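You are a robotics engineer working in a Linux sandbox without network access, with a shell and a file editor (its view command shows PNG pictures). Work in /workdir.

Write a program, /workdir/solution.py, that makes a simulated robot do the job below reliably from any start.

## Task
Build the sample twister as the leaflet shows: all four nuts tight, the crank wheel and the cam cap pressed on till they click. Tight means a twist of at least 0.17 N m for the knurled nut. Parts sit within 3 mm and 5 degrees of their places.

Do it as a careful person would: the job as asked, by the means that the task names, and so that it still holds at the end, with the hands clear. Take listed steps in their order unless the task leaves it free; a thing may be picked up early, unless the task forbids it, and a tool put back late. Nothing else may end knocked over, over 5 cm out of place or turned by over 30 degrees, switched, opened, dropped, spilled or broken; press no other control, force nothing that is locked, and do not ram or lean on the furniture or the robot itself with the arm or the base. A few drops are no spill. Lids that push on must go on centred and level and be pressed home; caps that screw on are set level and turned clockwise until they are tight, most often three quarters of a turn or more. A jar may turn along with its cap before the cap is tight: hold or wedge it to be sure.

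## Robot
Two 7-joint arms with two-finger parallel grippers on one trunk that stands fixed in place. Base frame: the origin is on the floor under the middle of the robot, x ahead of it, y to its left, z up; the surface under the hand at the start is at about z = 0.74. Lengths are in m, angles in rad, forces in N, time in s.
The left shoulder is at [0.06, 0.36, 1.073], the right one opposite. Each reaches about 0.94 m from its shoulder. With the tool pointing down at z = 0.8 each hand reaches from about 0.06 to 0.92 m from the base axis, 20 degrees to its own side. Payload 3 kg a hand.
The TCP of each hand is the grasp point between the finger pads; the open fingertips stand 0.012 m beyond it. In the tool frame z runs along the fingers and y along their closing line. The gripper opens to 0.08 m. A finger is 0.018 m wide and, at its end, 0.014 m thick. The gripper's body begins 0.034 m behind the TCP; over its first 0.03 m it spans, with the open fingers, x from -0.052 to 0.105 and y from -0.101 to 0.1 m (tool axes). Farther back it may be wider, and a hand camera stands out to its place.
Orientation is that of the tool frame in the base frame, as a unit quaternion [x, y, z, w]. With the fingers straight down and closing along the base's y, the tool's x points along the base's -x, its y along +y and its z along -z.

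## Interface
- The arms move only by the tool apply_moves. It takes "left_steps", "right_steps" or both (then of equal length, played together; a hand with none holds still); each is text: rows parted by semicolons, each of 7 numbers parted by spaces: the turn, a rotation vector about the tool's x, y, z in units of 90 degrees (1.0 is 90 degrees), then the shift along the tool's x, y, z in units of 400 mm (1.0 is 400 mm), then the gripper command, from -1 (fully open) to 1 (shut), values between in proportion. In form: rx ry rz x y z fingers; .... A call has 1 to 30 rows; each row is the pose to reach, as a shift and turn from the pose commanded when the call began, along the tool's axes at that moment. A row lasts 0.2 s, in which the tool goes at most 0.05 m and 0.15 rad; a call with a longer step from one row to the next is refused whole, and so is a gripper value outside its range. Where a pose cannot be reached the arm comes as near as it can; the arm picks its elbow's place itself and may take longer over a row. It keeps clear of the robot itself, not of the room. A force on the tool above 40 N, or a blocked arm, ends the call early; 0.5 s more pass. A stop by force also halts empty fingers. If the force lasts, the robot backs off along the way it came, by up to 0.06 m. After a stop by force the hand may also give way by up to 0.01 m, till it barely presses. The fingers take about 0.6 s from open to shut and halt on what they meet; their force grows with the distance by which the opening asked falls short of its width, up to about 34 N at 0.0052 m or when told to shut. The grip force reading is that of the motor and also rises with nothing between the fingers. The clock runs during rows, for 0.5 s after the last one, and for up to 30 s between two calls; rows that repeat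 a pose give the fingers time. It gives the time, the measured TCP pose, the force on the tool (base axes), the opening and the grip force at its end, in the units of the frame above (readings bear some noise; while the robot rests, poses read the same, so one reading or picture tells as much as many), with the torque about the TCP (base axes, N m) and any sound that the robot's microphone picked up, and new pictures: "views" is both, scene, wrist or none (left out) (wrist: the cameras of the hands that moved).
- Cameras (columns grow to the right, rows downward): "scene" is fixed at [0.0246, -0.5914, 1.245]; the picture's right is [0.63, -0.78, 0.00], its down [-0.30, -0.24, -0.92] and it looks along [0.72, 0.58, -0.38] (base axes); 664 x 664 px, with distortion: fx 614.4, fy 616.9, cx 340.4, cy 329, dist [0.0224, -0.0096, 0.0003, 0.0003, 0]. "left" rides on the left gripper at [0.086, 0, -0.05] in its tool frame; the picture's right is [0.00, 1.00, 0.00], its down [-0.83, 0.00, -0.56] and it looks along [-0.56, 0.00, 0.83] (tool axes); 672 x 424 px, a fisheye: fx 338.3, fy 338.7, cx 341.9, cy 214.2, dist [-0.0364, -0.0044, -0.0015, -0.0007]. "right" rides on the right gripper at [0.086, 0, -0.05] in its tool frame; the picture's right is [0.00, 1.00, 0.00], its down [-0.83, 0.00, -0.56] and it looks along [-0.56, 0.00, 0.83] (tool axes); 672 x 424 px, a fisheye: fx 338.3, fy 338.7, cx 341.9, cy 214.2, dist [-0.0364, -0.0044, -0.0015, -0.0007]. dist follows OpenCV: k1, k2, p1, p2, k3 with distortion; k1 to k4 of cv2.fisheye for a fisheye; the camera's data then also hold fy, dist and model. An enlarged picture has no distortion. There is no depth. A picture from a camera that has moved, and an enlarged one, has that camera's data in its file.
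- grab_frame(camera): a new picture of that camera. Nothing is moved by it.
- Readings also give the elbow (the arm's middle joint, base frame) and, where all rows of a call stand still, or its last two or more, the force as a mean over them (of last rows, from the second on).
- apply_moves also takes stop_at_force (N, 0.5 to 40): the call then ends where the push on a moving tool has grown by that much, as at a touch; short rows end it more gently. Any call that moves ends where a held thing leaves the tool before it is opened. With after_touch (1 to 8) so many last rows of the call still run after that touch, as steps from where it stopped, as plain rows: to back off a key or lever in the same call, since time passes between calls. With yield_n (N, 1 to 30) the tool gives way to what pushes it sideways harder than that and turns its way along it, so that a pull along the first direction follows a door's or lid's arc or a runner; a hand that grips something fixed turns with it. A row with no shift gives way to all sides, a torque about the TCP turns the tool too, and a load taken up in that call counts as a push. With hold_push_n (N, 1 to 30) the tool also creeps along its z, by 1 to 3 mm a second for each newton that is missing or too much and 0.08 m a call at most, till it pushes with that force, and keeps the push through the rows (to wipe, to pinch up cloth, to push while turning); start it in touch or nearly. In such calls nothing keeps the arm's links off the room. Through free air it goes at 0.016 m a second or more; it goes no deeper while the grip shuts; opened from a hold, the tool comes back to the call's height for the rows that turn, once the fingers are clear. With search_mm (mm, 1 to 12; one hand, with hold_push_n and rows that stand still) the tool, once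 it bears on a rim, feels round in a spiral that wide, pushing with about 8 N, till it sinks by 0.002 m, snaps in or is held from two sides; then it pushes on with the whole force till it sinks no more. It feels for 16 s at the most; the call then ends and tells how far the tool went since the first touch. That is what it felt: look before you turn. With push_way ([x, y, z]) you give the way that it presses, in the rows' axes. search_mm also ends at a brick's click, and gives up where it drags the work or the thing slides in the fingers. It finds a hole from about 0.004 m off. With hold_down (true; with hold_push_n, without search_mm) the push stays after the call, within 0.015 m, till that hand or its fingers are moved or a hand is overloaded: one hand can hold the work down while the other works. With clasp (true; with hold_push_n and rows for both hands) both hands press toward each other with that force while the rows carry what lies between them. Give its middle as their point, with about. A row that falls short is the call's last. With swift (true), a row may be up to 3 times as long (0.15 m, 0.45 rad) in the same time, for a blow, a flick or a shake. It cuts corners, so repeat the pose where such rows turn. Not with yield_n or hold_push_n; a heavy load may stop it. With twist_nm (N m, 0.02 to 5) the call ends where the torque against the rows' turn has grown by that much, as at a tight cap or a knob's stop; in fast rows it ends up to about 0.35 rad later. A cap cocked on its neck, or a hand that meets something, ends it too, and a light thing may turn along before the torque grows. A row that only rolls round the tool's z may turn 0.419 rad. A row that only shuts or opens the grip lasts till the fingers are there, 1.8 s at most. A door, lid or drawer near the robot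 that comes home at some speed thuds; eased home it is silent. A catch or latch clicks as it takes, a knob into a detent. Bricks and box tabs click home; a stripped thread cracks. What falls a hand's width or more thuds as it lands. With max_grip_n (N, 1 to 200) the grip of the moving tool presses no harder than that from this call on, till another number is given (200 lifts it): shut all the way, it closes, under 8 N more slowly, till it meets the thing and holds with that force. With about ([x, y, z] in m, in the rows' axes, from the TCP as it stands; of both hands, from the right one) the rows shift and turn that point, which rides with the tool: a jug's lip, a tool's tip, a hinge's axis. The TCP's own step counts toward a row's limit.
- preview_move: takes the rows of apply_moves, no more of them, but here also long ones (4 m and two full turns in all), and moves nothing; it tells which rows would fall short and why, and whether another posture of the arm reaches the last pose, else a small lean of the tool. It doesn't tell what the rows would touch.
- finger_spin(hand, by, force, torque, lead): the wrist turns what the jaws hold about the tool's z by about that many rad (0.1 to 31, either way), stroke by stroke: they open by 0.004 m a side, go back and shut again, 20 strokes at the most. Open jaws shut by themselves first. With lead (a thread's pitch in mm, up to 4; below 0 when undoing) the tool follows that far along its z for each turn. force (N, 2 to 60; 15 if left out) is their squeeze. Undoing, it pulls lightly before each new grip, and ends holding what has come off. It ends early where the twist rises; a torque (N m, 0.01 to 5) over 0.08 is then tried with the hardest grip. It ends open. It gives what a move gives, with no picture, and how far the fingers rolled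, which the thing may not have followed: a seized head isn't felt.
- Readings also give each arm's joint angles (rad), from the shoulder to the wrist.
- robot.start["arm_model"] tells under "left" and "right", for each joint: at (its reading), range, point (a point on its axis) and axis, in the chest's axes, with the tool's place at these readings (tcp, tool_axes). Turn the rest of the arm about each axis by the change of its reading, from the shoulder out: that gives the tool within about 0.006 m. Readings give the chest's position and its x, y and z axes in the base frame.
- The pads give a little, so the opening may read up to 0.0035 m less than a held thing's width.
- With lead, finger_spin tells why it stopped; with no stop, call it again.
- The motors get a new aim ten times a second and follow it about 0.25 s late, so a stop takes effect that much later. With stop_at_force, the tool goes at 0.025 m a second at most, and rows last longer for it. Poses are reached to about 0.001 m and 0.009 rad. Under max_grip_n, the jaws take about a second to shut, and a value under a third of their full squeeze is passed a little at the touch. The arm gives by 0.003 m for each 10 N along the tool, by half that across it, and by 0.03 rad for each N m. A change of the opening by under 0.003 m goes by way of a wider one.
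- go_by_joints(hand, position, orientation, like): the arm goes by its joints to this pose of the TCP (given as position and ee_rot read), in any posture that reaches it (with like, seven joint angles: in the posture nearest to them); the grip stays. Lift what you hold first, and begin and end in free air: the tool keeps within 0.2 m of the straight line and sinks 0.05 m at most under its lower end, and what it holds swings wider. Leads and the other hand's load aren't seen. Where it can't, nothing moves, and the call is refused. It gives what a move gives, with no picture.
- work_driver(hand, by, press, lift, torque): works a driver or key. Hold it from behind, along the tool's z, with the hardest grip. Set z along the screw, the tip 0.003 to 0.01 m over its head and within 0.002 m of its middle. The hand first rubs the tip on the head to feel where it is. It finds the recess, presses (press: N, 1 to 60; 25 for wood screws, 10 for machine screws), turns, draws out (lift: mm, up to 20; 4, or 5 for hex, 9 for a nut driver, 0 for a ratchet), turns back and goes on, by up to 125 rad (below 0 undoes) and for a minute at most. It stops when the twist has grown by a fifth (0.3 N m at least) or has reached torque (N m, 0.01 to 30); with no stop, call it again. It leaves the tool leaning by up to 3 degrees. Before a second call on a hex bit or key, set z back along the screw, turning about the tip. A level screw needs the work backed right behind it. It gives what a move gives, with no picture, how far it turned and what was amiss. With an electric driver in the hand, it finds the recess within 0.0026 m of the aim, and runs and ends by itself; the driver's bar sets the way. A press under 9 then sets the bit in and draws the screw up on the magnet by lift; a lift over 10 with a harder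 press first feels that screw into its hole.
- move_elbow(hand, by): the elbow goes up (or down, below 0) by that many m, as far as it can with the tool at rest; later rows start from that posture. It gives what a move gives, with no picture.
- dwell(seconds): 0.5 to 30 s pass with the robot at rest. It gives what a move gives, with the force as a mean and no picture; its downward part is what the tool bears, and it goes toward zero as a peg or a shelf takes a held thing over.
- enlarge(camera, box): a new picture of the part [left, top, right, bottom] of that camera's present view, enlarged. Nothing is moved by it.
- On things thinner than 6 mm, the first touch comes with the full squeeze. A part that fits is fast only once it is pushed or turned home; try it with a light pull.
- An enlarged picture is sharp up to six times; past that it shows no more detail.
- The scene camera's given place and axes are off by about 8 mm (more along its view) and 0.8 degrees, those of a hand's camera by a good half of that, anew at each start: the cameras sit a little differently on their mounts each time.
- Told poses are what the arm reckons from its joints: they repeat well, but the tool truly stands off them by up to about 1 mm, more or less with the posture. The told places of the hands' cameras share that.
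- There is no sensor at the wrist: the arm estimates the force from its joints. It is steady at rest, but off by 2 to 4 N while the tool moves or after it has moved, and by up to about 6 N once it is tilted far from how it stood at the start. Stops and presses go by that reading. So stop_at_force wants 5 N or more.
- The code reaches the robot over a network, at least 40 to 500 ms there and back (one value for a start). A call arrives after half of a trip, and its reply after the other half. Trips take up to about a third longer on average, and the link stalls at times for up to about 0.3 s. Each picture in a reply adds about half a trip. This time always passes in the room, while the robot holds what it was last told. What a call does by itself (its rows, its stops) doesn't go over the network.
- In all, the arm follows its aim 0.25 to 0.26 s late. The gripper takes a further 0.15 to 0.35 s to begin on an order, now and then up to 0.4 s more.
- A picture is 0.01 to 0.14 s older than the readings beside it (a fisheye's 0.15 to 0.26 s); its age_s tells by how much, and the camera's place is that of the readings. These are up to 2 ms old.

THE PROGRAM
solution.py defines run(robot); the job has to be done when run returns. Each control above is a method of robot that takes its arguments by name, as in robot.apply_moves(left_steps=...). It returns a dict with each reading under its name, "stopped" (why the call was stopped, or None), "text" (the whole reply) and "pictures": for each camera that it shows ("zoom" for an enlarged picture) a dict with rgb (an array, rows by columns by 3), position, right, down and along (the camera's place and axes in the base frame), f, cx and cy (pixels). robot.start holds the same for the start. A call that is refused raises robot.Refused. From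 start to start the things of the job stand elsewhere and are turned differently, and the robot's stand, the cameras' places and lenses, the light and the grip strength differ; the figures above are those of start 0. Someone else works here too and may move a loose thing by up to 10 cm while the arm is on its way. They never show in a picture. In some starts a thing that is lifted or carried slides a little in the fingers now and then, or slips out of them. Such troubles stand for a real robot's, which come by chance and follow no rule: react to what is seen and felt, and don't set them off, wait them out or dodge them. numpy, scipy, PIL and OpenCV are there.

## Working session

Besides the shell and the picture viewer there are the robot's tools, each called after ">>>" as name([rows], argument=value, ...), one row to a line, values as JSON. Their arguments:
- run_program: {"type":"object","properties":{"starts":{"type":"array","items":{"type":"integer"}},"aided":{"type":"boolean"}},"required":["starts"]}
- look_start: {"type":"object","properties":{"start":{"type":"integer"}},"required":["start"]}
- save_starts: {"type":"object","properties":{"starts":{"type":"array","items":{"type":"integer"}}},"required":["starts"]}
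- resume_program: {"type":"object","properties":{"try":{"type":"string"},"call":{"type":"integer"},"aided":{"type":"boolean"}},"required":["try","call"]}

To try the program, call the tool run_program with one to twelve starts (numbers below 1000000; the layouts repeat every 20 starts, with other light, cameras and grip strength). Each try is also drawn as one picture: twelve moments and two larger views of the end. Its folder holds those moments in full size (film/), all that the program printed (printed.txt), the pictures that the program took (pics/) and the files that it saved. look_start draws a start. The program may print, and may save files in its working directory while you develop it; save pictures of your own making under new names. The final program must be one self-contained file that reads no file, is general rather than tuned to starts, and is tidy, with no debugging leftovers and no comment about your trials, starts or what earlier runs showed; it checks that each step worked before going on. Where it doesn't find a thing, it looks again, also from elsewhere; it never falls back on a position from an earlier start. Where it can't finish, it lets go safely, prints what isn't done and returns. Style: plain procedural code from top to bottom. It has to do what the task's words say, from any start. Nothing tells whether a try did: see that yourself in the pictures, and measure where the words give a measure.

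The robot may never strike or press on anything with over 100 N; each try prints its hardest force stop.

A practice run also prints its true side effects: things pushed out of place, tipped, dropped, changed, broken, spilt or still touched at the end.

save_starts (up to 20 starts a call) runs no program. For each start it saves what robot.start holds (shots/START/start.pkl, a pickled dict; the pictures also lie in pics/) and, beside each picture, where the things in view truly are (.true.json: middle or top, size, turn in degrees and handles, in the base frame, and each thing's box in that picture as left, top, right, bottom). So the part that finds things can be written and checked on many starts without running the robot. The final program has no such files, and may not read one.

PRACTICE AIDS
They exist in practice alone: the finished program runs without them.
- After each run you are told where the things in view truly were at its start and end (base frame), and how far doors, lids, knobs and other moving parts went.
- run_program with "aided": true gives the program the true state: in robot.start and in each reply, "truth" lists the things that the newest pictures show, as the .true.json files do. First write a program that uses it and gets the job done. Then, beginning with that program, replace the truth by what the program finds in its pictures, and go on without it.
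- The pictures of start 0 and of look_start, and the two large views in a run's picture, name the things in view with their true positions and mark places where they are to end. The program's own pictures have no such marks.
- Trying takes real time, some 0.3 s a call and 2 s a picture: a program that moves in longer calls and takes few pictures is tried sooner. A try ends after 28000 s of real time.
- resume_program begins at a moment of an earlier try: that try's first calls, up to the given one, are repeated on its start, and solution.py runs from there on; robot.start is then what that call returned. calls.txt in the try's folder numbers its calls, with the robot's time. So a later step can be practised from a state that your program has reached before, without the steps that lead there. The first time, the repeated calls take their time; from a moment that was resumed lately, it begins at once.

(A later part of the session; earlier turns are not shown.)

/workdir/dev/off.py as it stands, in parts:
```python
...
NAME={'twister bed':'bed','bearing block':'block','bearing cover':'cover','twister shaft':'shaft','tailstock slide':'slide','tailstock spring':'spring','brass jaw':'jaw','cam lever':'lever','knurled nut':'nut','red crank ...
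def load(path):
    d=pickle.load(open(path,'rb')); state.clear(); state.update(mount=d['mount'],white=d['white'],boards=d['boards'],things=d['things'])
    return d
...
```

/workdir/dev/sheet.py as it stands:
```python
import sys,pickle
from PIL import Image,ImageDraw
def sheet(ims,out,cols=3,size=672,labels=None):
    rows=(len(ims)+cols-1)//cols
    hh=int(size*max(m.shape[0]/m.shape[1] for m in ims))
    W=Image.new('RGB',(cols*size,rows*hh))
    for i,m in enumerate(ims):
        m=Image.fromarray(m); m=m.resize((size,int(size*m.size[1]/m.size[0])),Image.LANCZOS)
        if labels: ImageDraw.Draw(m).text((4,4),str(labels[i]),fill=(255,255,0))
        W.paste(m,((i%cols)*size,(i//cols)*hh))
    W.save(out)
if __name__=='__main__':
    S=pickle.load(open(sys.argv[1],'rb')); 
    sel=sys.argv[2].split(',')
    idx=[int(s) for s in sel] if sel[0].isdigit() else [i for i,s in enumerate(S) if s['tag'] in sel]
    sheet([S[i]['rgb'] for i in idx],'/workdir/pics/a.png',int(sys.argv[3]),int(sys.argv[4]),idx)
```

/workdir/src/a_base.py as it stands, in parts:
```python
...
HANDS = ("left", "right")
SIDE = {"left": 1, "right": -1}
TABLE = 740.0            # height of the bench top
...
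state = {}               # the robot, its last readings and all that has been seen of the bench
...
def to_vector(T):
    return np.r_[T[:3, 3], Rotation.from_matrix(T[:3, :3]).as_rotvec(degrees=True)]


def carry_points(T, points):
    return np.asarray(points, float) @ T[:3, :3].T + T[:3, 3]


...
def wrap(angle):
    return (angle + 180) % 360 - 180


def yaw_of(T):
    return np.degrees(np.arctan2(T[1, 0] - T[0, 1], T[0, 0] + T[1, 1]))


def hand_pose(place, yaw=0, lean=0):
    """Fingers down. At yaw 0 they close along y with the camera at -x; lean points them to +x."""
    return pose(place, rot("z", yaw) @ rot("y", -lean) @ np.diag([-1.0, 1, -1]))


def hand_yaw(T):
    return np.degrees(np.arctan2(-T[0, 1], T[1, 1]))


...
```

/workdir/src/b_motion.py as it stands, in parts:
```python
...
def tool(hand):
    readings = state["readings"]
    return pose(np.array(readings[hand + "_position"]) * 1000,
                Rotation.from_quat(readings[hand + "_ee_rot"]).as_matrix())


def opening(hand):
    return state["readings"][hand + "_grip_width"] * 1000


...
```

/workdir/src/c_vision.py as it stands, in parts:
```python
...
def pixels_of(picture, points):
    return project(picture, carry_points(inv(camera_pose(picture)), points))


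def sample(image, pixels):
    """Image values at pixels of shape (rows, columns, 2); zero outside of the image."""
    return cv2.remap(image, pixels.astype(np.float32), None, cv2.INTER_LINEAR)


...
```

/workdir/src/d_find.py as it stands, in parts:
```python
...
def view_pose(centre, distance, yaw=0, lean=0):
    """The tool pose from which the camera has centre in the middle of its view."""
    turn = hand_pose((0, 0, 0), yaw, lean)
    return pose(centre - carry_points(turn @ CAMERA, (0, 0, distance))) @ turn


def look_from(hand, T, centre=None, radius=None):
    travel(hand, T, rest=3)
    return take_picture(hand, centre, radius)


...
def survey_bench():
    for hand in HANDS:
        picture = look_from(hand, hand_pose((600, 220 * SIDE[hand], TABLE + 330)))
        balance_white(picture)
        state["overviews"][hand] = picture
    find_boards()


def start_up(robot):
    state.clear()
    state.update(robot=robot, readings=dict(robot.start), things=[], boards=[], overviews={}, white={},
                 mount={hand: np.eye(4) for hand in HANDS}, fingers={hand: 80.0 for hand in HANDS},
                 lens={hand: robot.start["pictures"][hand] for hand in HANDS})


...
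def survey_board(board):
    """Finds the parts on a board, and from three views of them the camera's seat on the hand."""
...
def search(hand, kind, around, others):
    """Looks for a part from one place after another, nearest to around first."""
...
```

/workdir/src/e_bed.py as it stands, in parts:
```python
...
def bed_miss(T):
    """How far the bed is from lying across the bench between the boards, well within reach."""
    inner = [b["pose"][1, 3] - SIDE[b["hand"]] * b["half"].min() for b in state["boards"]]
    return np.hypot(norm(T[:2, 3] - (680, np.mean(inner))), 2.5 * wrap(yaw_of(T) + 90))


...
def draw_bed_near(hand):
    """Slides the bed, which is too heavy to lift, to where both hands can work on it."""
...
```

```bash
cd /workdir && cat src/d_find.py src/e_bed.py; cat dev/hooks.py dev/off.py dev/build.sh; cat dev/t2.py
```

```text
# ---------------------------------------------------------------- looking over the bench

CLEAR = TABLE + 140      # with the TCP this high, an empty hand clears all that is on the bench


def travel(hand, goal, rest=0):
    """Goes up, across above everything on the bench, and down to goal."""
    here = tool(hand)
    way = [raised(T, CLEAR - T[2, 3]) for T in (here, goal) if T[2, 3] < CLEAR]
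    if norm(goal[:2, 3] - here[:2, 3]) < 15 and abs(wrap(hand_yaw(goal) - hand_yaw(here))) < 8:
        way = []
    return move(hand, *way, goal, rest=rest)


def rest_pose(hand):
    return hand_pose((520, 280 * SIDE[hand], TABLE + 320))


def view_pose(centre, distance, yaw=0, lean=0):
    """The tool pose from which the camera has centre in the middle of its view."""
    turn = hand_pose((0, 0, 0), yaw, lean)
    return pose(centre - carry_points(turn @ CAMERA, (0, 0, distance))) @ turn


def look_from(hand, T, centre=None, radius=None):
    travel(hand, T, rest=3)
    return take_picture(hand, centre, radius)


def bench_map(picture, image, height):
    """An image laid flat on a level plane, 2 mm a cell, and the places of its cells."""
    cells = np.stack(np.meshgrid(np.arange(500, 960, 2.0), np.arange(-560, 600, 2.0), [height]), -1)[:, :, 0]
    return sample(image, pixels_of(picture, cells)), cells


def balance_white(picture):
    """The green bench top is the largest and least red thing in view, so it sets the colour cast."""
    flat, _ = bench_map(picture, tints(picture), TABLE)
    flat = flat[flat[..., 2] > 3.5]
    green = np.median(flat[flat[:, 0] < np.percentile(flat[:, 0], 45)], 0)
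    state["white"][picture["hand"]] = green - (*TINTS["green"], 0)


def find_boards():
    """Each hand's overview shows the wooden board on its side."""
    state["boards"] = []
    for hand, picture in state["overviews"].items():
        wood, cells = bench_map(picture, colour_mask(picture, "wood"), TABLE + BOARD)
        wood = (wood > 0.5) & (cells[..., 1] * SIDE[hand] > 0)
        wood = cv2.morphologyEx(wood.astype(np.uint8), cv2.MORPH_OPEN, np.ones((3, 3), np.uint8))
        count, labels, stats, _ = cv2.connectedComponentsWithStats(wood)
        if count > 1:
            largest = 1 + stats[1:, cv2.CC_STAT_AREA].argmax()
            middle, size, yaw = cv2.minAreaRect(cells[labels == largest][:, :2].astype(np.float32))
            state["boards"].append({"hand": hand, "pose": pose((*middle, TABLE + BOARD), rot("z", yaw)),
                                    "half": np.array(size) / 2 + 1})


def survey_bench():
    for hand in HANDS:
        picture = look_from(hand, hand_pose((600, 220 * SIDE[hand], TABLE + 330)))
        balance_white(picture)
        state["overviews"][hand] = picture
    find_boards()


def start_up(robot):
    state.clear()
    state.update(robot=robot, readings=dict(robot.start), things=[], boards=[], overviews={}, white={},
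                 mount={hand: np.eye(4) for hand in HANDS}, fingers={hand: 80.0 for hand in HANDS},
                 lens={hand: robot.start["pictures"][hand] for hand in HANDS})


# ---------------------------------------------------------------- finding and following the parts

PARTS = {"right": ["block", "block", "shaft", "cover", "cover", "nut", "nut", "nut", "nut", "wheel"],
         "left": ["slide", "lever", "jaw", "cap", "spring"]}
ENOUGH = {"shaft": 0.3, "spring": 0.22}      # edge support that counts as seen, where it is not 0.45


def upright(kind):
    return pose((0, 0, AXIS_HEIGHT.get(kind, 0)))


def seen_well(thing):
    return thing["support"] > ENOUGH.get(thing["kind"], 0.45)


def detect(kind, lies, picture, centre, radius, others, slack=ON_BENCH):
    """Parts of a kind that the picture shows round centre, the best seen first."""
    found = []
    for lie in lies:
        for T in guess_poses(kind, lie, picture, centre, radius, 8):
            thing = new_thing(kind, T, slack)
            fit([thing], [picture], others)
            colour = colour_support(thing, picture, others)
            if seen_well(thing) and colour > 0.55:
                found.append((thing["support"] + 0.5 * colour, thing))
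    chosen = []
    for _, thing in sorted(found, key=lambda entry: -entry[0]):
        if not any(overlap(thing, other) for other in chosen + list(others)):
            chosen.append(thing)
    return chosen


def inner_points(thing):
    """Points well inside of the solids of a thing, in the base frame."""
    solids = [(a, b) for form, a, b, _ in SHAPES[thing["kind"]] if form not in ("line", "rim")]
    return carry_points(thing["pose"], [a + share * (b - a) for a, b in solids for share in (0.25, 0.5, 0.75)])


def inside(shape, points, margin=0.0):
    """Which points lie in the solids of a shape, grown by margin."""
    within = np.zeros(len(points), bool)
    for form, a, b, radius in shape:
        if form in ("box", "core"):
            within |= ((points > a - margin) & (points < b + margin)).all(1)
        elif form in ("rod", "tube"):
            height = norm(b - a)
            along = (points - a) @ (b - a) / height
            within |= (abs(along - height / 2) < height / 2 + margin) & (
                norm(points - a - along[:, None] * (b - a) / height, axis=1) < radius + margin)
    return within


def overlap(one, other):
    return any(inside(SHAPES[a["kind"]], carry_points(inv(a["pose"]), inner_points(b))).mean() > 0.2
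               for a, b in ((one, other), (other, one)))


def others_than(*things):
    return [other for other in state["things"] if not any(other is thing for thing in things)]


def survey_board(board):
    """Finds the parts on a board, and from three views of them the camera's seat on the hand."""
    hand, centre = board["hand"], board["pose"][:3, 3] + 10 * Z
    views = [(290, 0, -10), (270, 60 * SIDE[hand], 0), (270, -60 * SIDE[hand], 0)]
    pictures = [look_from(hand, view_pose(centre, *view), centre, 180) for view in views]
    parts = []
    for kind in dict.fromkeys(PARTS[hand]):
        if kind not in AXIS_HEIGHT:
            found = detect(kind, [upright(kind)], pictures[0], centre, 160, parts, ON_BENCH + (0, 0, 8, 0, 0, 0))
            parts += found[:PARTS[hand].count(kind)]
    for part in parts:
        eye, place = camera_pose(pictures[0])[:3, 3], part["pose"][:3, 3]
        place = eye + (place - eye) * (TABLE + BOARD - eye[2]) / (place[2] - eye[2])
        place[2] = bench_height(place)[0]
        part.update(pose=pose(place, rot("z", yaw_of(part["pose"]))), slack=ON_BENCH * (3, 3, 1, 1, 1, 1))
    if len(parts) < 3:
        return False
    fit(parts, pictures, reaches=(12, 10, 8, 6, 4, 2.5, 1.2, 0.7), wobble=0.3, calibrate=True)
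    parts = [dict(part, slack=ON_BENCH) for part in parts if seen_well(part)]
    if len(parts) < 3:
        state["mount"][hand] = np.eye(4)
        return False
    for picture in pictures:
        for kind in dict.fromkeys(PARTS[hand]):
            missing = PARTS[hand].count(kind) - sum(part["kind"] == kind for part in parts)
            if missing:
                parts += detect(kind, [upright(kind)], picture, centre, 170, parts)[:missing]
    state["things"] += parts
    return True


def search(hand, kind, around, others):
    """Looks for a part from one place after another, nearest to around first."""
    own = [(720, y * SIDE[hand], TABLE) for y in (380, 180, -20)]
    centres = [np.r_[np.clip(around[:2], (620, -420), (800, 420)), TABLE]]
    centres += sorted(np.array(own), key=lambda centre: norm(centre - around))
    for centre in centres:
        for yaw in (0, 55, -55):
            picture = look_from(hand, view_pose(centre, 300, yaw, -10), centre, 200)
            found = detect(kind, [upright(kind)], picture, centre, 170, others)
            if found:
                return found[0]
    return None


def follow(thing, picture, others, radius=25):
    """Fits a thing to a picture that should show it. False if it is not within radius of its place."""
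    trial = dict(thing)
    fit([trial], [picture], others)
    if not seen_well(trial) or norm(trial["pose"][:3, 3] - thing["pose"][:3, 3]) > 3:
        found = detect(thing["kind"], [upright(thing["kind"])], picture, thing["pose"][:3, 3], radius, others)
        trial = max([trial] + found[:1], key=lambda t: t["support"])
    if seen_well(trial):
        thing.update(pose=trial["pose"], support=trial["support"])
    return seen_well(trial)


def surface_points(thing):
    points, _ = outline(SHAPES[thing["kind"]], 1e4 * Z, 3)
    return np.vstack([carry_points(thing["pose"], points), inner_points(thing)])


def collides(T, width, things, margin=1.0):
    """Whether the hand at pose T, with its fingers open to width, would touch a thing or the bench."""
    shape = gripper_shape(width)
    corners = carry_points(T, np.vstack([np.stack(np.meshgrid(*np.c_[a, b]), -1).reshape(8, 3) for _, a, b, _ in shape]))
    if (corners[:, 2] < bench_height(corners) + margin).any():
        return True
    return any(inside(shape, carry_points(inv(T), surface_points(thing)), margin).any()
               or inside(SHAPES[thing["kind"]], carry_points(inv(thing["pose"]), corners), margin).any()
               for thing in things)


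# ---------------------------------------------------------------- step 1: the bed

BED_HOLDS = [hand_pose((-66, -44.5, 30), yaw) for yaw in (0, 180)] + [hand_pose((-135, -11, 30), 90),
                                                                      hand_pose((-11.5, 0, 36), 0)]
BED_DRAG = 95.0          # the mean distance of the bed's friction from its middle


def bed_riders():
    return [thing for thing in state["things"] if thing.get("fitted")]


def put_bed(T):
    """Notes a new pose of the bed and of all that is fitted to it."""
    change = T @ inv(state["bed"]["pose"])
    for thing in [state["bed"]] + bed_riders():
        thing["pose"] = change @ thing["pose"]


def locate_bed(hand):
    """Measures the bed's pose, and searches for the bed if it is not where it was."""
    bed = state["bed"]
    for _ in range(3):
        centre = bed["pose"][:3, 3] + 20 * Z
        picture = look_from(hand, view_pose(centre, 280, 0, -10), centre, 170)
        trial = dict(bed, slack=ON_BENCH)
        if follow(trial, picture, others_than(bed)):
            put_bed(trial["pose"])
            return
        found = search(hand, "bed", centre, others_than(bed, *bed_riders()))
        if found:
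            put_bed(found["pose"])
    raise RuntimeError("the bed is not to be seen")


def bed_obstacles():
    """Points on the boards' edges and on the loose parts."""
    square = np.vstack([np.c_[np.linspace(-1, 1, 30), np.full(30, s)][:, ::order] for s in (-1, 1) for order in (1, -1)])
    points = [carry_points(b["pose"], np.c_[square * b["half"], np.zeros(len(square))]) for b in state["boards"]]
    return np.vstack(points + [surface_points(t)[::5] for t in others_than(state["bed"], *bed_riders())])


def bed_miss(T):
    """How far the bed is from lying across the bench between the boards, well within reach."""
    inner = [b["pose"][1, 3] - SIDE[b["hand"]] * b["half"].min() for b in state["boards"]]
    return np.hypot(norm(T[:2, 3] - (680, np.mean(inner))), 2.5 * wrap(yaw_of(T) + 90))


def plan_drag(hand):
    """The straight pull on one of the bed's holds that takes it nearest to its place, as bed poses."""
    start, obstacles = state["bed"]["pose"], bed_obstacles()

    def room(T):
        return (abs(carry_points(inv(T), obstacles)[:, :2]) - (145, 52)).max(1).min()

    best, least = None, bed_miss(start) - 5
    for hold in BED_HOLDS:
        if abs(wrap(hand_yaw(start @ hold) + 30 * SIDE[hand])) > 115:
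            continue
        if collides(start @ hold, 34, others_than(state["bed"])):
            continue
        for heading in np.radians(np.arange(0, 360, 6)):
            step, path = 6 * np.array([np.cos(heading), np.sin(heading), 0]), [start]
            while len(path) < 36 and within_reach(hand, path[-1] @ hold) and room(path[-1]) >= min(8, room(start)):
                if bed_miss(path[-1]) < least:
                    best, least = (hold, list(path)), bed_miss(path[-1])
                grip = (path[-1] @ hold)[:3, 3]
                arm = (grip - path[-1][:3, 3]) * (1, 1, 0)
                turn = np.degrees(np.cross(arm, step)[2] / (BED_DRAG ** 2 + arm @ arm))
                path.append(pose(grip + step, rot("z", turn)) @ pose(-grip) @ path[-1])
    return best


def draw_bed_near(hand):
    """Slides the bed, which is too heavy to lift, to where both hands can work on it."""
    for _ in range(8):
        locate_bed(hand)
        plan = plan_drag(hand) if bed_miss(state["bed"]["pose"]) > 30 else None
        if plan is None:
            break
        hold, path = plan
        set_fingers(hand, 34 if abs(hold[0, 3]) > 20 else 46)
        travel(hand, raised(path[0] @ hold, 25))
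        if not move(hand, path[0] @ hold, step=5, stop_at_force=8) and set_fingers(hand, 0) > 3:
            move(hand, *[T @ hold for T in path[1:]])
            put_bed(pose((*(tool(hand) @ inv(hold))[:2, 3], TABLE), rot("z", yaw_of(tool(hand) @ inv(hold)))))
            set_fingers(hand, 34 if abs(hold[0, 3]) > 20 else 46)
        move(hand, raised(tool(hand), 30))
    if bed_miss(state["bed"]["pose"]) > 60:
        raise RuntimeError("the bed could not be drawn within reach")



import pickle, time
np.set_printoptions(precision=2, suppress=True, linewidth=200)
SHOTS = []
_take = take_picture
def take_picture(hand, centre=None, radius=None):
    p = _take(hand, centre, radius); SHOTS.append(p); return p
def truth():
    out = {}
    for cam in ('scene', 'left', 'right'):
        r = state['robot'].grab_frame(camera=cam)
        for t in r.get('truth') or []:
            out[(t['name'], tuple(t['centre']))] = t
    return list(out.values())
def strip(p): return {k: ({} if k == 'cache' else v) for k, v in p.items()}
def dump(name='shots.pkl', **more):
    pickle.dump(dict(shots=[strip(p) for p in SHOTS], mount=state['mount'], white=state['white'], boards=state['boards'], things=state['things'], **more), open(name, 'wb'))
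def report(h, tag=''):
    r = state['readings']; T = tool(h)
    print(f"{tag} t={r['t']} p={T[:3,3]} yaw={hand_yaw(T):.1f} F={r[h+'_force']} M={r[h+'_ft_torque']} w={opening(h):.1f} gf={r[h+'_grip_force']} stop={r['stopped']}", {k: v for k, v in r.items() if 'sound' in k})
import glob,pickle,sys,time
exec(compile(''.join(open(f).read() for f in sorted(glob.glob('/workdir/src/[a-y]_*.py'))),'lib','exec'))
sys.path.insert(0,'/workdir/dev')
from sheet import sheet
np.set_printoptions(precision=2, suppress=True, linewidth=200)
NAME={'twister bed':'bed','bearing block':'block','bearing cover':'cover','twister shaft':'shaft','tailstock slide':'slide','tailstock spring':'spring','brass jaw':'jaw','cam lever':'lever','knurled nut':'nut','red crank wheel':'wheel','black cam cap':'cap'}
def load(path):
    d=pickle.load(open(path,'rb')); state.clear(); state.update(mount=d['mount'],white=d['white'],boards=d['boards'],things=d['things'])
    return d
def true_thing(t):
    k=NAME[t['name']]; c=np.array(t['centre'])*1000; yaw=t['yaw']+{'shaft':-90,'spring':90,'wheel':90}.get(k,0)
    z=740 if k=='bed' else 749+AXIS_HEIGHT.get(k,0)
    off={'shaft':(7,0,0),'wheel':(-21.75,0,0),'lever':(0,25.7,0)}.get(k,(0,0,0))
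    return new_thing(k,pose((c[0],c[1],z),rot('z',yaw))@pose(off))
def draw(p,things,others=()):
    im=p['rgb'].copy()
    for t in things:
        P,_=visible_edges(t,p,list(things)+list(others),1.5)
        if len(P)<5: continue
        m=match_edges(t,p,list(things)+list(others),1.2)
        hit=((abs(m['found'])<max(0.55,1.2/m['scale']))&(m['strength']>0)).any(1)
        for u,g in zip(pixels_of(p,carry_points(t['pose'],P)),hit): cv2.circle(im,tuple(int(v*16) for v in u),20,(0,255,0) if g else (255,0,0),-1,cv2.LINE_AA,4)
    return im
def show(ims,cols=3,size=600,labels=None): sheet(ims,'/workdir/pics/a.png',cols,size,labels)
def load004():
    import json
    S=pickle.load(open('/workdir/runs/004_start0/shots.pkl','rb')); st=json.load(open('/workdir/dev/dims.json'))
    d=load('/workdir/runs/007_start0/cal.pkl'); last=None; vid=-1
    for h in HANDS: state['mount'][h]=from_vector(np.array(st['cam'][h][:6]))
    for p in S:
        p['first']= last is None or np.abs(last-p['tcp']).max()>1e-3
        vid+=p['first']; last=p['tcp']; T=p['tcp'].copy(); T[:3,3]*=1000; v=st['view'][str(vid)]
        p.update(told=pose(v[:3])@pose(np.array(p['position'])*1000,Rotation.from_matrix(np.c_[p['right'],p['down'],p['along']]).as_matrix())@from_vector(np.r_[0,0,0,np.array(v[3:])*0.1]),tool=T,opening=80,shift=np.zeros(3),cache={})
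    TH={k:new_thing(k,pose(np.array(o['p'][:3])+(0,0,AXIS_HEIGHT.get(k,0)),rot('z',o['p'][3]))) for k,o in st['obj'].items()}
    return S,TH
def refit(kind,build,d,groups,fixed=(),reaches=(1.5,1,0.7,0.5,0.5),wobble=0.3):
    """groups: list of (thing, pictures, others); fits the dict d of dimensions with the poses"""
    keys=[k for k in d if k not in fixed]
    for reach in reaches:
        SHAPES[kind]=build(d); rows=[];F=[];Wt=[]
        pics=[(gi,p) for gi,g in enumerate(groups) for p in g[1]]; n=len(keys)+6*len(groups)+3*len(pics)
        for j,(gi,p) in enumerate(pics):
            th,_,oth=groups[gi]; m=match_edges(th,p,oth,reach)
            if not m: continue
            eye=carry_points(inv(th['pose']),camera_pose(p)[:3,3]); sp=1.5 if reach<2 else 2.5
            P,_=outline(SHAPES[kind],eye,sp); V,_=visible_edges(th,p,oth,sp)
            idx=np.array([np.argmin(abs(P-v).sum(1)) for v in V]); R=np.zeros((len(V),n))
            for i,k in enumerate(keys):
                for e in (1e-4,-1e-4):
                    P2,_=outline(build({**d,k:d[k]+e}),eye,sp)
                    if len(P2)==len(P): R[:,i]=((P2-P)[idx]*m['by_thing'][:,:3]).sum(1)/e; break
            R[:,len(keys)+6*gi:][:,:6]=m['by_thing']; R[:,len(keys)+6*len(groups)+3*j:][:,:3]=m['by_shift']
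            rows.append(R);F.append(m['found']);Wt.append(m['strength'])
        J=np.vstack(rows);F=np.vstack(F);Wt=np.vstack(Wt)
        K=np.concatenate([np.ones(len(keys))]+[1/(g[0]['slack']*0.3+1e-4)**2 for g in groups]+[np.full(3*len(pics),1/wobble**2)])
        mv=np.r_[np.zeros(len(keys)+6*len(groups)),np.concatenate([p['shift'] for _,p in pics])]; c=np.zeros(n)
        for sh in (1,.7,.5,.4,.3,.3):
            near=1/(1+((F-(J@c)[:,None])/(sh*max(reach,0.7)))**2)**2; w=4*near*near*Wt/((near*Wt).sum(1,keepdims=True)+1e-9)
            c=np.linalg.solve((J.T*w.sum(1))@J+np.diag(K),J.T@(w*F).sum(1)-K*mv)
        for i,k in enumerate(keys): d[k]+=c[i]
        for gi,g in enumerate(groups): g[0]['pose']=g[0]['pose']@from_vector(c[len(keys)+6*gi:][:6])
        for j,(_,p) in enumerate(pics): p['shift']=p['shift']+c[len(keys)+6*len(groups)+3*j:][:3]
    SHAPES[kind]=build(d)
    print(kind,{k:round(float(v),2) for k,v in d.items()},[round(edge_support([m for m in [match_edges(groups[gi][0],p,groups[gi][2],1.2)] if m]),2) for gi,p in pics])
#!/bin/bash
# build.sh [devfile]
cd /workdir; cat src/[a-y]_*.py > solution.py
if [ -n "$1" ]; then cat dev/hooks.py "$1" >> solution.py; else cat src/z_*.py >> solution.py; fi
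python3 -m py_compile solution.py && wc -l solution.py
exec(open('/workdir/dev/off.py').read())
import json
for k in range(20):
    d=load('runs/007_start0/cal.pkl')
    seen={}
    for h in HANDS:
        for t in json.load(open(f'shots/{k}/pics/000_{h}.true.json'))['things']: seen[t['name'],tuple(t['centre'])]=t
    tr=[true_thing(t) for t in seen.values()]; state['things']=tr; state['bed']=[t for t in tr if t['kind']=='bed'][0]
    sl=[t for t in tr if t['kind']=='slide'][0]; sh=[t for t in tr if t['kind']=='shaft'][0]
    state['boards']=[dict(hand='left',pose=sl['pose']@pose((-51,76,0)),half=np.array([123.,139])),dict(hand='right',pose=sh['pose']@pose((14,100,-15)),half=np.array([123.,139]))]
    out=[];t0=time.time()
    for i in range(6):
        T=state['bed']['pose']; out.append(f"({T[0,3]:.0f},{T[1,3]:.0f},{yaw_of(T):.0f})")
        p=plan_drag('left') if bed_miss(T)>30 else None
        if not p: break
        out.append(f"h{p[0][0,3]:.0f}/{hand_yaw(T@p[0]):.0f}"); put_bed(p[1][-1])
    print(k,*out,round(bed_miss(T)),f'{time.time()-t0:.1f}s')
```

```bash
cd /workdir && ls pics | head -50; ls runs; ls runs/002_start0 runs/002_start0/pics | head -60; python3 dev/t2.py
```

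```text
a.png
b.png
leaf.png
002_start0
003_start0
004_start0
005_start0
006_start0
007_start0
007_start1
007_start11
007_start15
007_start18
007_start2
007_start3
007_start5
007_start6
007_start8
runs/002_start0:
calls.txt
film
film.png
pics
printed.txt
solution.py

runs/002_start0/pics:
000_left.json
000_left.png
000_right.json
000_right.png
000_scene.json
000_scene.png
001_zoom.json
001_zoom.png
002_zoom.json
002_zoom.png
003_zoom.json
003_zoom.png
004_zoom.json
004_zoom.png
005_zoom.json
005_zoom.png
006_zoom.json
006_zoom.png
007_zoom.json
007_zoom.png
008_zoom.json
008_zoom.png
0 (826,53,-104) h-66/-104 (716,68,-67) h-12/-67 (690,45,-65) h-135/25 (712,50,-83) h-12/-83 (684,40,-81) 22 1.5s
1 (879,26,-69) h-135/21 (754,85,-33) h-66/-33 (672,96,-37) h-135/53 (767,50,-66) h-12/-66 (691,34,-61) h-135/29 (715,46,-83) h-12/-83 42 2.5s
2 (844,57,-91) h-66/-91 (727,49,-53) h-135/37 (754,55,-75) h-12/-75 (687,33,-70) h-135/20 (704,39,-85) 28 1.4s
3 (844,41,-102) 167 0.1s
4 (844,67,-94) h-66/-94 (719,72,-57) h-135/33 (746,72,-77) h-12/-77 (687,45,-72) h-135/18 (703,46,-85) 27 1.5s
5 (827,38,-101) h-66/-101 (719,41,-63) h-135/27 (735,49,-79) h-12/-79 (684,32,-75) h-135/15 (698,34,-87) 21 1.2s
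6 (866,38,-96) 187 0.1s
7 (863,33,-95) 183 0.1s
8 (851,35,-103) 174 0.1s
9 (830,39,-89) h-66/-89 (713,56,-59) h-135/31 (734,63,-78) h-12/-78 (688,36,-74) h-135/16 (701,42,-86) 25 1.3s
10 (850,29,-77) h-66/-77 (721,66,-58) h-135/32 (751,54,-75) h-12/-75 (690,34,-70) h-135/20 (705,39,-84) h-12/-84 (683,29,-82) 20 2.0s
11 (833,66,-102) h-66/-102 (720,69,-63) h-135/27 (739,71,-78) h-12/-78 (685,47,-74) h-135/16 (699,48,-86) 23 1.5s
12 (818,41,-79) h-66/-79 (716,54,-57) h-135/33 (745,55,-78) h-12/-78 (689,37,-74) h-135/16 (702,42,-86) 25 1.3s
13 (841,31,-95) h-66/-95 (724,48,-62) h-135/28 (745,50,-78) h-12/-78 (689,32,-74) h-135/16 (701,38,-86) 25 1.1s
14 (837,61,-81) h-66/-81 (714,76,-54) h-135/36 (750,68,-77) h-12/-77 (691,42,-72) h-135/18 (706,48,-86) 29 1.6s
15 (846,22,-61) h-66/-61 (712,73,-56) h-135/34 (751,51,-75) h-12/-75 (687,37,-71) h-135/19 (705,38,-86) 28 1.6s
16 (857,26,-102) 180 0.1s
17 (818,69,-101) h-66/-101 (720,72,-66) h-12/-66 (689,44,-63) h-135/27 (710,56,-83) h-12/-83 (685,41,-81) 23 1.7s
18 (816,41,-104) h-66/-104 (714,67,-72) h-12/-72 (690,41,-69) h-135/21 (707,46,-85) h-12/-85 (686,37,-83) 19 1.4s
19 (812,67,-100) h-66/-100 (718,70,-66) h-12/-66 (692,46,-64) h-135/26 (711,57,-82) h-12/-82 (685,42,-80) 25 1.8s
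```

View /workdir/start0/pics/000_scene.png

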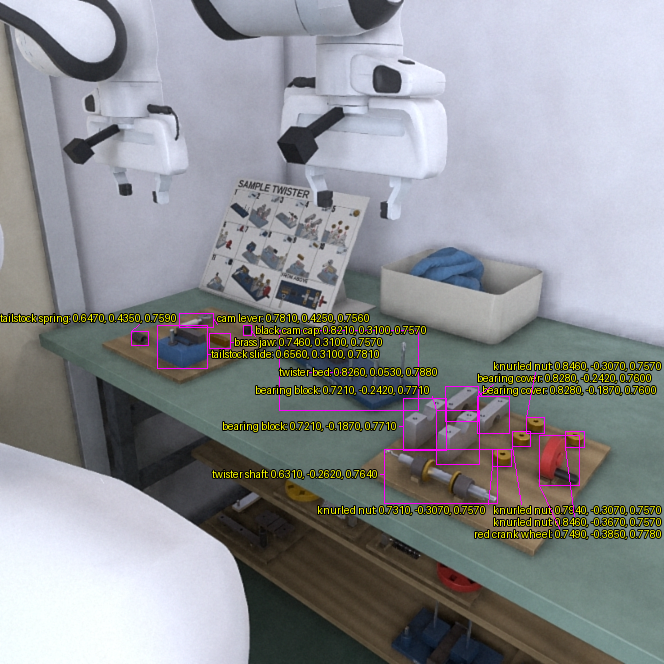

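View /workdir/pics/leaf.png

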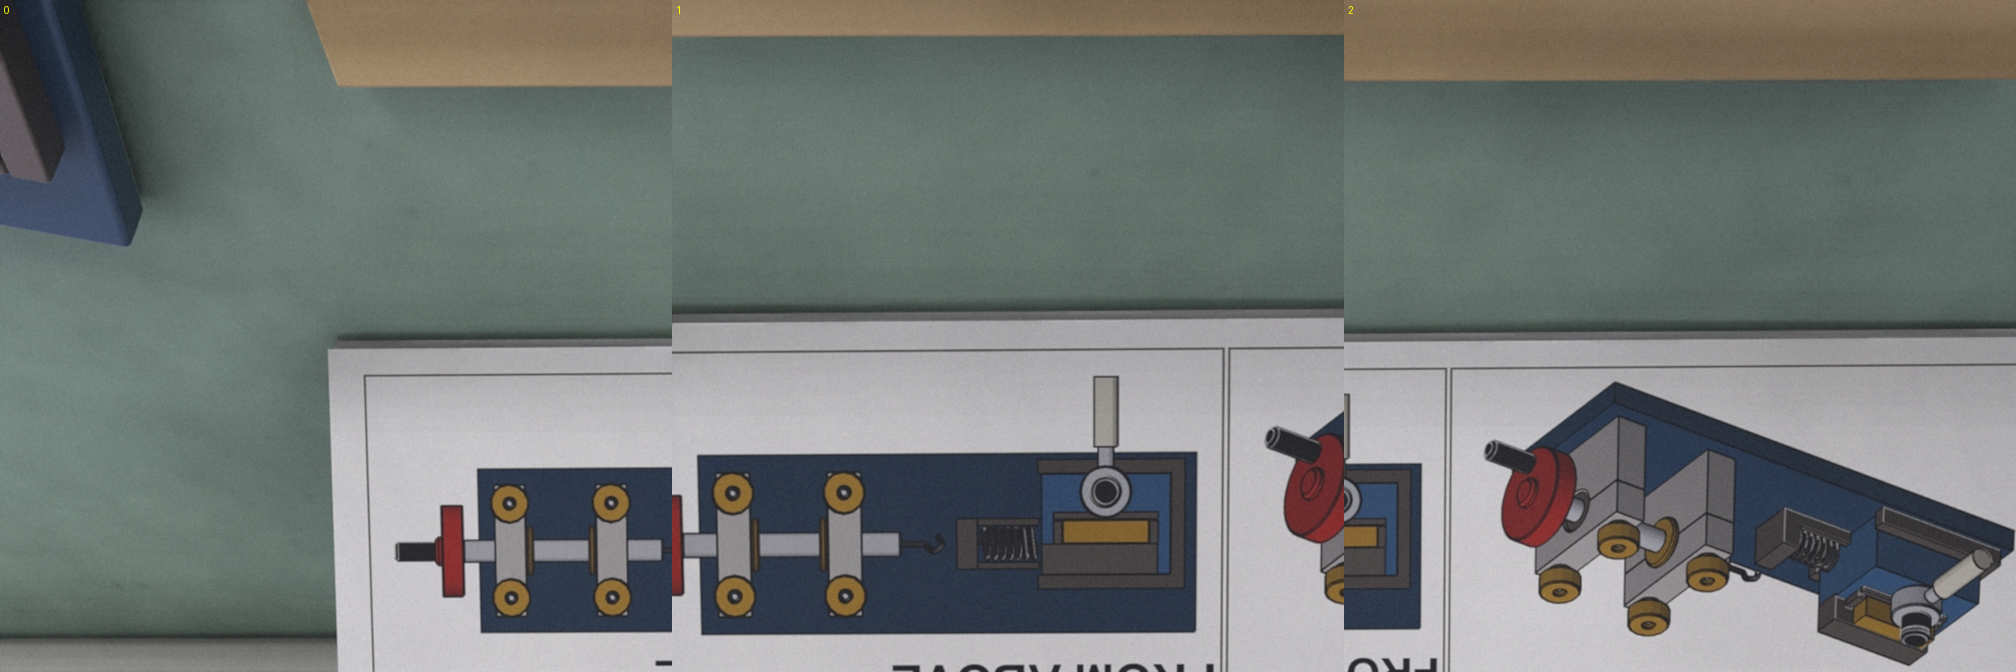

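```bash
cd /workdir && cat > dev/t3.py <<'E'
exec(open('/workdir/dev/off.py').read())
import json
ims=[]
for k in (1,3,6,8,15):
    d=load(f'runs/007_start{k}/cal.pkl')
    cells=np.stack(np.meshgrid(np.arange(500,1200,2.0),np.arange(600,-560,-2.0),[740.]),-1)[:,:,0]
    a=[sample(d['shots'][i]['rgb'],pixels_of(d['shots'][i],cells)) for i in (0,1)]
    im=np.where((cells[...,1]>0)[...,None],a[0],a[1]).copy()
    for x in range(600,1200,100): im[:,(x-500)//2]=255
    ims.append(im)
cv2.imwrite('pics/a.png',np.hstack(ims)[...,::-1])
for k in range(20):
    seen={}
    for h in HANDS:
        for t in json.load(open(f'shots/{k}/pics/000_{h}.true.json'))['things']: seen[t['name'],tuple(t['centre'])]=t
    far={}
    for t in seen.values():
        c=np.array(t['centre'])*1000; n=NAME[t['name']]
        if n!='bed': far[n]=max(far.get(n,0),int(np.hypot(c[0]-60,abs(c[1])-360)))
    print(k,{n:v for n,v in far.items() if v>775})
E
python3 dev/t3.py
```

```text
0 {'cover': 787, 'nut': 787}
1 {'cover': 787, 'nut': 787}
2 {'cover': 787, 'nut': 787}
3 {'cover': 784, 'nut': 791}
4 {'cover': 787, 'nut': 787}
5 {'cover': 784, 'nut': 778}
6 {'cover': 795, 'nut': 783}
7 {'cover': 783, 'nut': 785}
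8 {'cover': 787, 'nut': 787}
9 {'cover': 787, 'nut': 787, 'cap': 778}
10 {'cover': 777, 'nut': 784}
11 {'cover': 792, 'nut': 782}
12 {'cover': 780, 'nut': 779}
13 {'cover': 796, 'nut': 788, 'cap': 788}
14 {'cover': 787, 'nut': 787, 'cap': 777}
15 {'cover': 780, 'nut': 782}
16 {'cover': 783, 'nut': 786}
17 {'cover': 787, 'nut': 787}
18 {'cover': 787, 'nut': 787}
19 {'cover': 790, 'nut': 782}
```

View /workdir/pics/a.png

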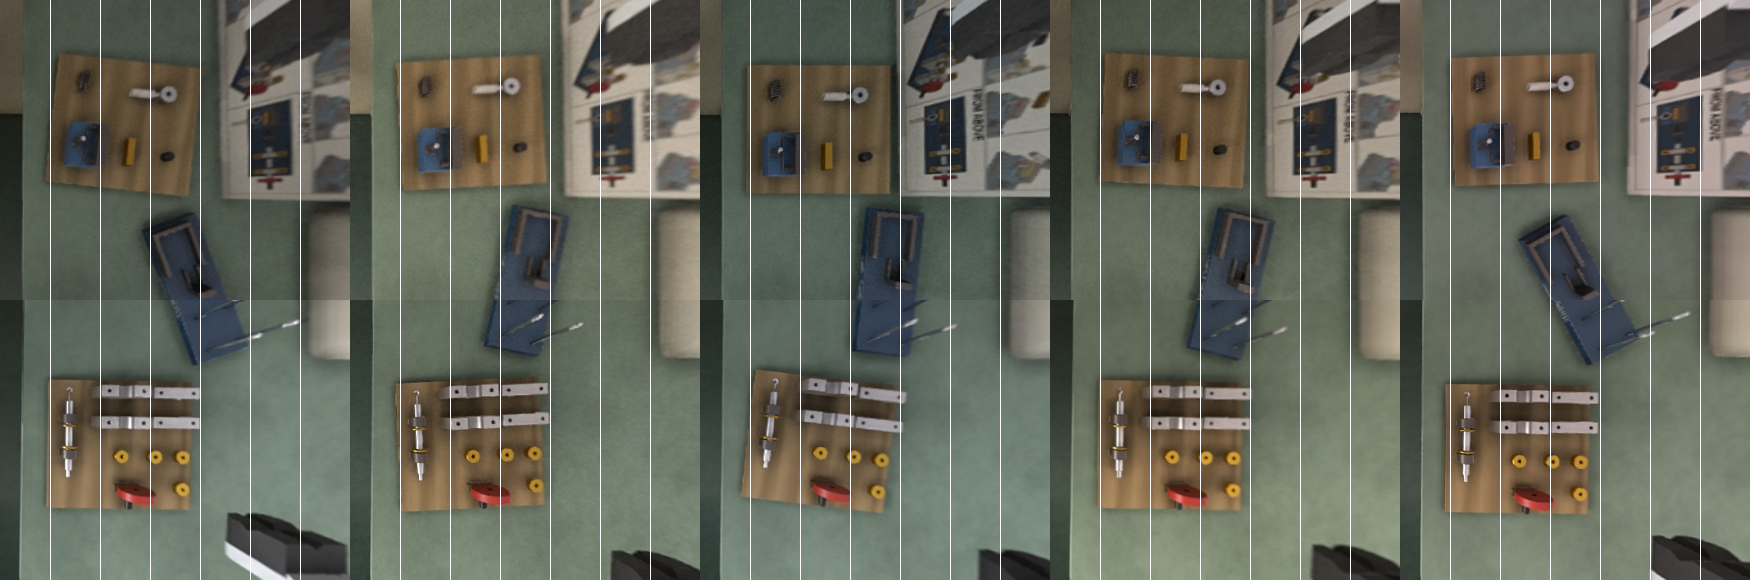

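```bash
cd /workdir && python3 - <<'E'
import re
s=open('src/e_bed.py').read()
s=s.replace('''BED_HOLDS = [hand_pose((-66, -44.5, 30), yaw) for yaw in (0, 180)] + [hand_pose((-135, -11, 30), 90),
                                                                      hand_pose((-11.5, 0, 36), 0)]''','''BED_HOLDS = ([hand_pose((-66, -44.5, 30), yaw) for yaw in (0, 180)] + [hand_pose((-11.5, 0, 36), 0)]
             + [hand_pose((-135, -20, 30 + lean / 10), 90, lean) for lean in (0, 12, 24)])''')
s=s.replace("2.5 * wrap(yaw_of(T) + 90)","1.5 * wrap(yaw_of(T) + 90)")
s=s.replace('''            while len(path) < 36''','''            while len(path) < 36''')
s=s.replace("    best, least = None, bed_miss(start) - 5\n","    best, least = None, bed_miss(start) - 5\n")
s=s.replace("                if bed_miss(path[-1]) < least:\n                    best, least = (hold, list(path)), bed_miss(path[-1])","                if bed_miss(path[-1]) < least - 0.5:\n                    best, least = (hold, list(path)), bed_miss(path[-1])")
open('src/e_bed.py','w').write(s)
E
sed -i 's/bed_miss(T)>30/bed_miss(T)>35/' dev/t2.py; python3 dev/t2.py
```

```text
0 (826,53,-104) h-66/-104 (700,56,-61) 51 1.5s
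1 (879,26,-69) h-135/21 (737,75,-29) h-66/-29 (682,89,-37) h-12/-37 (682,42,-34) h-135/56 (707,64,-61) h-12/-61 (683,37,-58) h-135/32 48 6.0s
2 (844,57,-91) h-66/-91 (701,47,-48) h-135/42 (718,54,-63) h-12/-63 (682,33,-60) h-135/30 (699,44,-77) 30 3.2s
3 (844,41,-102) h-135/-12 (753,67,-49) h-12/-49 (688,39,-44) h-135/46 (709,55,-66) h-12/-66 (685,38,-64) h-135/26 (698,41,-76) 29 4.0s
4 (844,67,-94) h-66/-94 (698,56,-49) h-135/41 (717,65,-66) h-12/-66 (686,47,-63) h-135/27 (702,52,-77) 32 3.5s
5 (827,38,-101) h-66/-101 (698,42,-59) h-135/31 (711,47,-71) h-12/-71 (685,32,-68) 33 1.8s
6 (866,38,-96) h-135/-6 (773,55,-43) h-12/-43 (686,37,-38) h-135/52 (712,51,-61) h-12/-61 (686,36,-59) h-135/31 (702,44,-74) 35 4.0s
7 (863,33,-95) h-135/-5 (769,51,-42) h-12/-42 (686,43,-38) h-135/52 (717,50,-59) h-12/-59 (684,36,-57) h-135/33 (701,43,-72) h-12/-72 38 5.0s
8 (851,35,-103) h-135/-13 (762,60,-50) h-12/-50 (692,45,-45) h-135/45 (710,61,-66) h-12/-66 (682,40,-63) h-135/27 (697,44,-76) 28 4.5s
9 (830,39,-89) h-66/-89 (697,57,-56) h-135/34 (715,58,-70) h-12/-70 (684,41,-67) h-135/23 (697,41,-77) 27 2.9s
10 (850,29,-77) h-66/-77 (699,58,-53) h-12/-53 (685,39,-51) h-135/39 (710,46,-71) h-12/-71 (685,31,-69) 32 3.7s
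11 (833,66,-102) h-66/-102 (700,70,-58) h-12/-58 (684,52,-57) h-135/33 (702,60,-73) h-12/-73 (683,46,-72) 28 3.4s
12 (818,41,-79) h-66/-79 (699,56,-54) 61 1.4s
13 (841,31,-95) h-66/-95 (701,36,-54) h-135/36 (716,46,-69) h-12/-69 (682,35,-67) h-135/23 (697,36,-79) 24 2.7s
14 (837,61,-81) h-66/-81 (701,65,-49) h-135/41 (718,73,-64) h-12/-64 (684,48,-61) h-135/29 (703,52,-76) 33 3.6s
15 (846,22,-61) h-66/-61 (697,53,-49) h-135/41 (713,61,-64) h-12/-64 (685,40,-62) h-135/28 (701,44,-75) 33 4.0s
16 (857,26,-102) h-135/-12 (762,70,-51) h-12/-51 (689,47,-46) h-135/44 (707,63,-66) h-12/-66 (685,43,-64) h-135/26 (699,46,-76) 30 4.1s
17 (818,69,-101) h-66/-101 (700,58,-58) 55 1.7s
18 (816,41,-104) h-66/-104 (700,44,-63) 46 1.5s
19 (812,67,-100) h-66/-100 (703,57,-59) 54 1.7s
```

```bash
cd /workdir && python3 - <<'E'
s=open('src/e_bed.py').read()
old=s[s.index('def bed_miss'):s.index('def plan_drag')]
new='''def bed_error(T):
    """How far and by what angle the bed is off lying across the bench between the boards."""
    inner = [b["pose"][1, 3] - SIDE[b["hand"]] * b["half"].min() for b in state["boards"]]
    return norm(T[:2, 3] - (680, np.mean(inner))), abs(wrap(yaw_of(T) + 90))


def bed_miss(T):
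    """Near its place the bed's turn counts most, as a pull on its middle makes up for any shift."""
    off, turned = bed_error(T)
    return np.hypot(0.4 * off, turned) + 1.5 * max(0, off - 70)


'''
s=s.replace(old,new).replace("bed_miss(start) - 5","bed_miss(start) - 2").replace("least - 0.5","least - 0.2")
s=s.replace('if bed_miss(state["bed"]["pose"]) > 30 else None','if bed_miss(state["bed"]["pose"]) > 13 else None').replace('if bed_miss(state["bed"]["pose"]) > 60:','if bed_miss(state["bed"]["pose"]) > 28:')
open('src/e_bed.py','w').write(s)
E
sed -i 's/bed_miss(T)>35/bed_miss(T)>13/' dev/t2.py; python3 dev/t2.py
```

```text
0 (826,53,-104) h-66/-104 (721,68,-68) h-12/-68 (685,47,-65) h-135/25 (706,49,-82) h-12/-82 (683,44,-80) 10 3.2s
1 (879,26,-69) h-135/21 (737,75,-29) h-66/-29 (688,96,-40) h-12/-40 (684,55,-37) h-135/53 (731,59,-66) h-12/-66 (692,46,-63) h-135/27 28 5.4s
2 (844,57,-91) h-66/-91 (727,49,-53) h-135/37 (746,54,-69) h-12/-69 (689,36,-64) h-135/26 (710,44,-83) h-12/-83 (683,32,-81) 9 3.5s
3 (844,41,-102) h-135/-12 (753,67,-49) h-12/-49 (695,55,-45) h-135/45 (744,58,-78) h-12/-78 (688,40,-73) h-135/17 (702,39,-85) 10 3.6s
4 (844,67,-94) h-66/-94 (730,72,-59) h-12/-59 (692,55,-56) h-135/34 (721,60,-79) h-12/-79 (689,46,-77) h-135/13 (700,43,-85) 10 4.1s
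5 (827,38,-101) h-66/-101 (719,41,-63) h-135/27 (734,45,-77) h-12/-77 (688,36,-73) h-135/17 (703,35,-85) 11 2.3s
6 (866,38,-96) h-135/-6 (773,55,-43) h-66/-43 (696,64,-42) h-135/48 (747,48,-61) h-12/-61 (694,43,-58) h-135/32 (720,49,-79) h-12/-79 21 4.3s
7 (863,33,-95) h-135/-5 (769,51,-42) h-66/-42 (704,63,-43) h-135/47 (744,47,-56) h-12/-56 (697,43,-53) h-135/37 (730,47,-77) h-12/-77 25 4.5s
8 (851,35,-103) h-135/-13 (762,60,-50) h-66/-50 (698,79,-50) h-135/40 (745,59,-70) h-12/-70 (689,41,-66) h-135/24 (707,49,-83) h-12/-83 14 5.1s
9 (830,39,-89) h-66/-89 (719,55,-60) h-135/30 (734,63,-75) h-12/-75 (688,37,-71) h-135/19 (704,40,-85) 11 2.7s
10 (850,29,-77) h-66/-77 (721,66,-58) h-135/32 (741,60,-69) h-12/-69 (693,38,-65) h-135/25 (714,40,-82) h-12/-82 (685,34,-79) 11 4.3s
11 (833,66,-102) h-66/-102 (720,69,-63) h-135/27 (738,74,-78) h-12/-78 (687,44,-74) h-135/16 (700,48,-86) 9 3.9s
12 (818,41,-79) h-66/-79 (721,54,-57) h-135/33 (743,57,-74) h-12/-74 (687,39,-70) h-135/20 (704,42,-85) 11 2.8s
13 (841,31,-95) h-66/-95 (724,48,-62) h-135/28 (740,52,-75) h-12/-75 (688,41,-71) h-135/19 (705,39,-85) 12 2.1s
14 (837,61,-81) h-66/-81 (725,76,-56) h-135/34 (742,73,-66) h-12/-66 (693,51,-62) h-135/28 (714,58,-80) h-12/-80 (682,43,-78) 12 4.3s
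15 (846,22,-61) h-66/-61 (712,73,-56) h-135/34 (742,55,-68) h-12/-68 (692,39,-65) h-135/25 (710,46,-81) h-12/-81 (683,34,-79) 11 4.7s
16 (857,26,-102) h-135/-12 (766,52,-49) h-66/-49 (711,73,-51) h-135/39 (745,58,-65) h-12/-65 (693,47,-62) h-135/28 (714,54,-80) h-12/-80 18 4.7s
17 (818,69,-101) h-66/-101 (725,72,-67) h-12/-67 (689,51,-64) h-135/26 (712,53,-82) h-12/-82 (684,43,-80) 10 3.5s
18 (816,41,-104) h-66/-104 (719,66,-73) h-12/-73 (688,38,-70) h-135/20 (704,41,-83) 12 2.1s
19 (812,67,-100) h-66/-100 (718,70,-66) h-12/-66 (687,52,-64) h-135/26 (711,54,-82) h-12/-82 (682,44,-80) 10 3.8s
```

```bash
cd /workdir && sed -i 's/    for _ in range(8):\n        locate_bed/XX/' src/e_bed.py && python3 - <<'E'
s=open('/workdir/src/e_bed.py').read()
s=s.replace("for _ in range(8):","for _ in range(12):")
open('/workdir/src/e_bed.py','w').write(s)
E
cat > dev/hooks.py <<'E'


import pickle, time, traceback
np.set_printoptions(precision=2, suppress=True, linewidth=200)
SHOTS = []
LOG = open('log.txt', 'w')
def log(*a):
    print(f"[{state.get('calls', 0)} t={state['readings']['t']:.0f}]", *a, file=LOG, flush=True)
_take = take_picture
def take_picture(hand, centre=None, radius=None):
    p = _take(hand, centre, radius); SHOTS.append(p); state['calls'] = state.get('calls', 0) + 1
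    p['things'] = [dict(t) for t in state['things']]; p['mount'] = state['mount'][hand].copy()
    log('picture', len(SHOTS) - 1, hand); return p
_command = command
def command(control, **arguments):
    r = _command(control, **arguments); state['calls'] = state.get('calls', 0) + 1
    h = arguments.get('hand') or ('left' if 'left_steps' in arguments else 'right')
    T = tool(h); R = state['readings']
    extra = {k: v for k, v in arguments.items() if 'steps' not in k and k != 'hand'}
    known = ('stopped', 'text', 't', 'pictures', 'truth')
    more = {k: v for k, v in r.items() if k not in known and not k.startswith(('left_', 'right_', 'chest'))}
    log('   ', control if control != 'apply_moves' else '', h[0], T[:3, 3], f"yaw={hand_yaw(T):.1f} F={R[h+'_force']} M={R[h+'_ft_torque']} w={opening(h):.1f} gf={R[h+'_grip_force']}", extra or '', more or '', r['stopped'] or '')
    return r
def truth():
    out = {}
    for cam in ('scene', 'left', 'right'):
        r = state['robot'].grab_frame(camera=cam)
        for t in r.get('truth') or []:
            out[(t['name'], tuple(t['centre']))] = t
    return list(out.values())
def strip(p): return {k: ({} if k == 'cache' else v) for k, v in p.items()}
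def dump(name='shots.pkl', **more):
    pickle.dump(dict(shots=[strip(p) for p in SHOTS], mount=state['mount'], white=state['white'], boards=state['boards'], things=state['things'], **more), open(name, 'wb'))
def brief(t):
    T = t['pose']; return f"{t['kind']}({T[0,3]:.1f},{T[1,3]:.1f},{T[2,3]:.1f},{yaw_of(T):.1f}|{t.get('support',0):.2f})"
E
cat > dev/exp.py <<'E'
def run(robot):
    start_up(robot)
    try:
        survey_bench()
        for b in state['boards']:
            log(survey_board(b), to_vector(state['mount'][b['hand']]))
        log(*[brief(t) for t in state['things']])
        state['bed'] = search('left', 'bed', np.array([830, 40, TABLE]), state['things'])
        state['things'].append(state['bed'])
        log(brief(state['bed']))
        draw_bed_near('left')
        print(len(state['things']), brief(state['bed']))
        c = state['bed']['pose']
        for yaw, x in ((0, -70), (60, -70), (-60, -70), (0, 80), (-70, 80)):
            p = carry_points(c, (x, 0, 30))
            look_from('left', view_pose(p, 190, yaw, 0), p, 110)
    except Exception:
        print(traceback.format_exc())
    dump()
E
dev/build.sh dev/exp.py
```

```text
1002 solution.py
```

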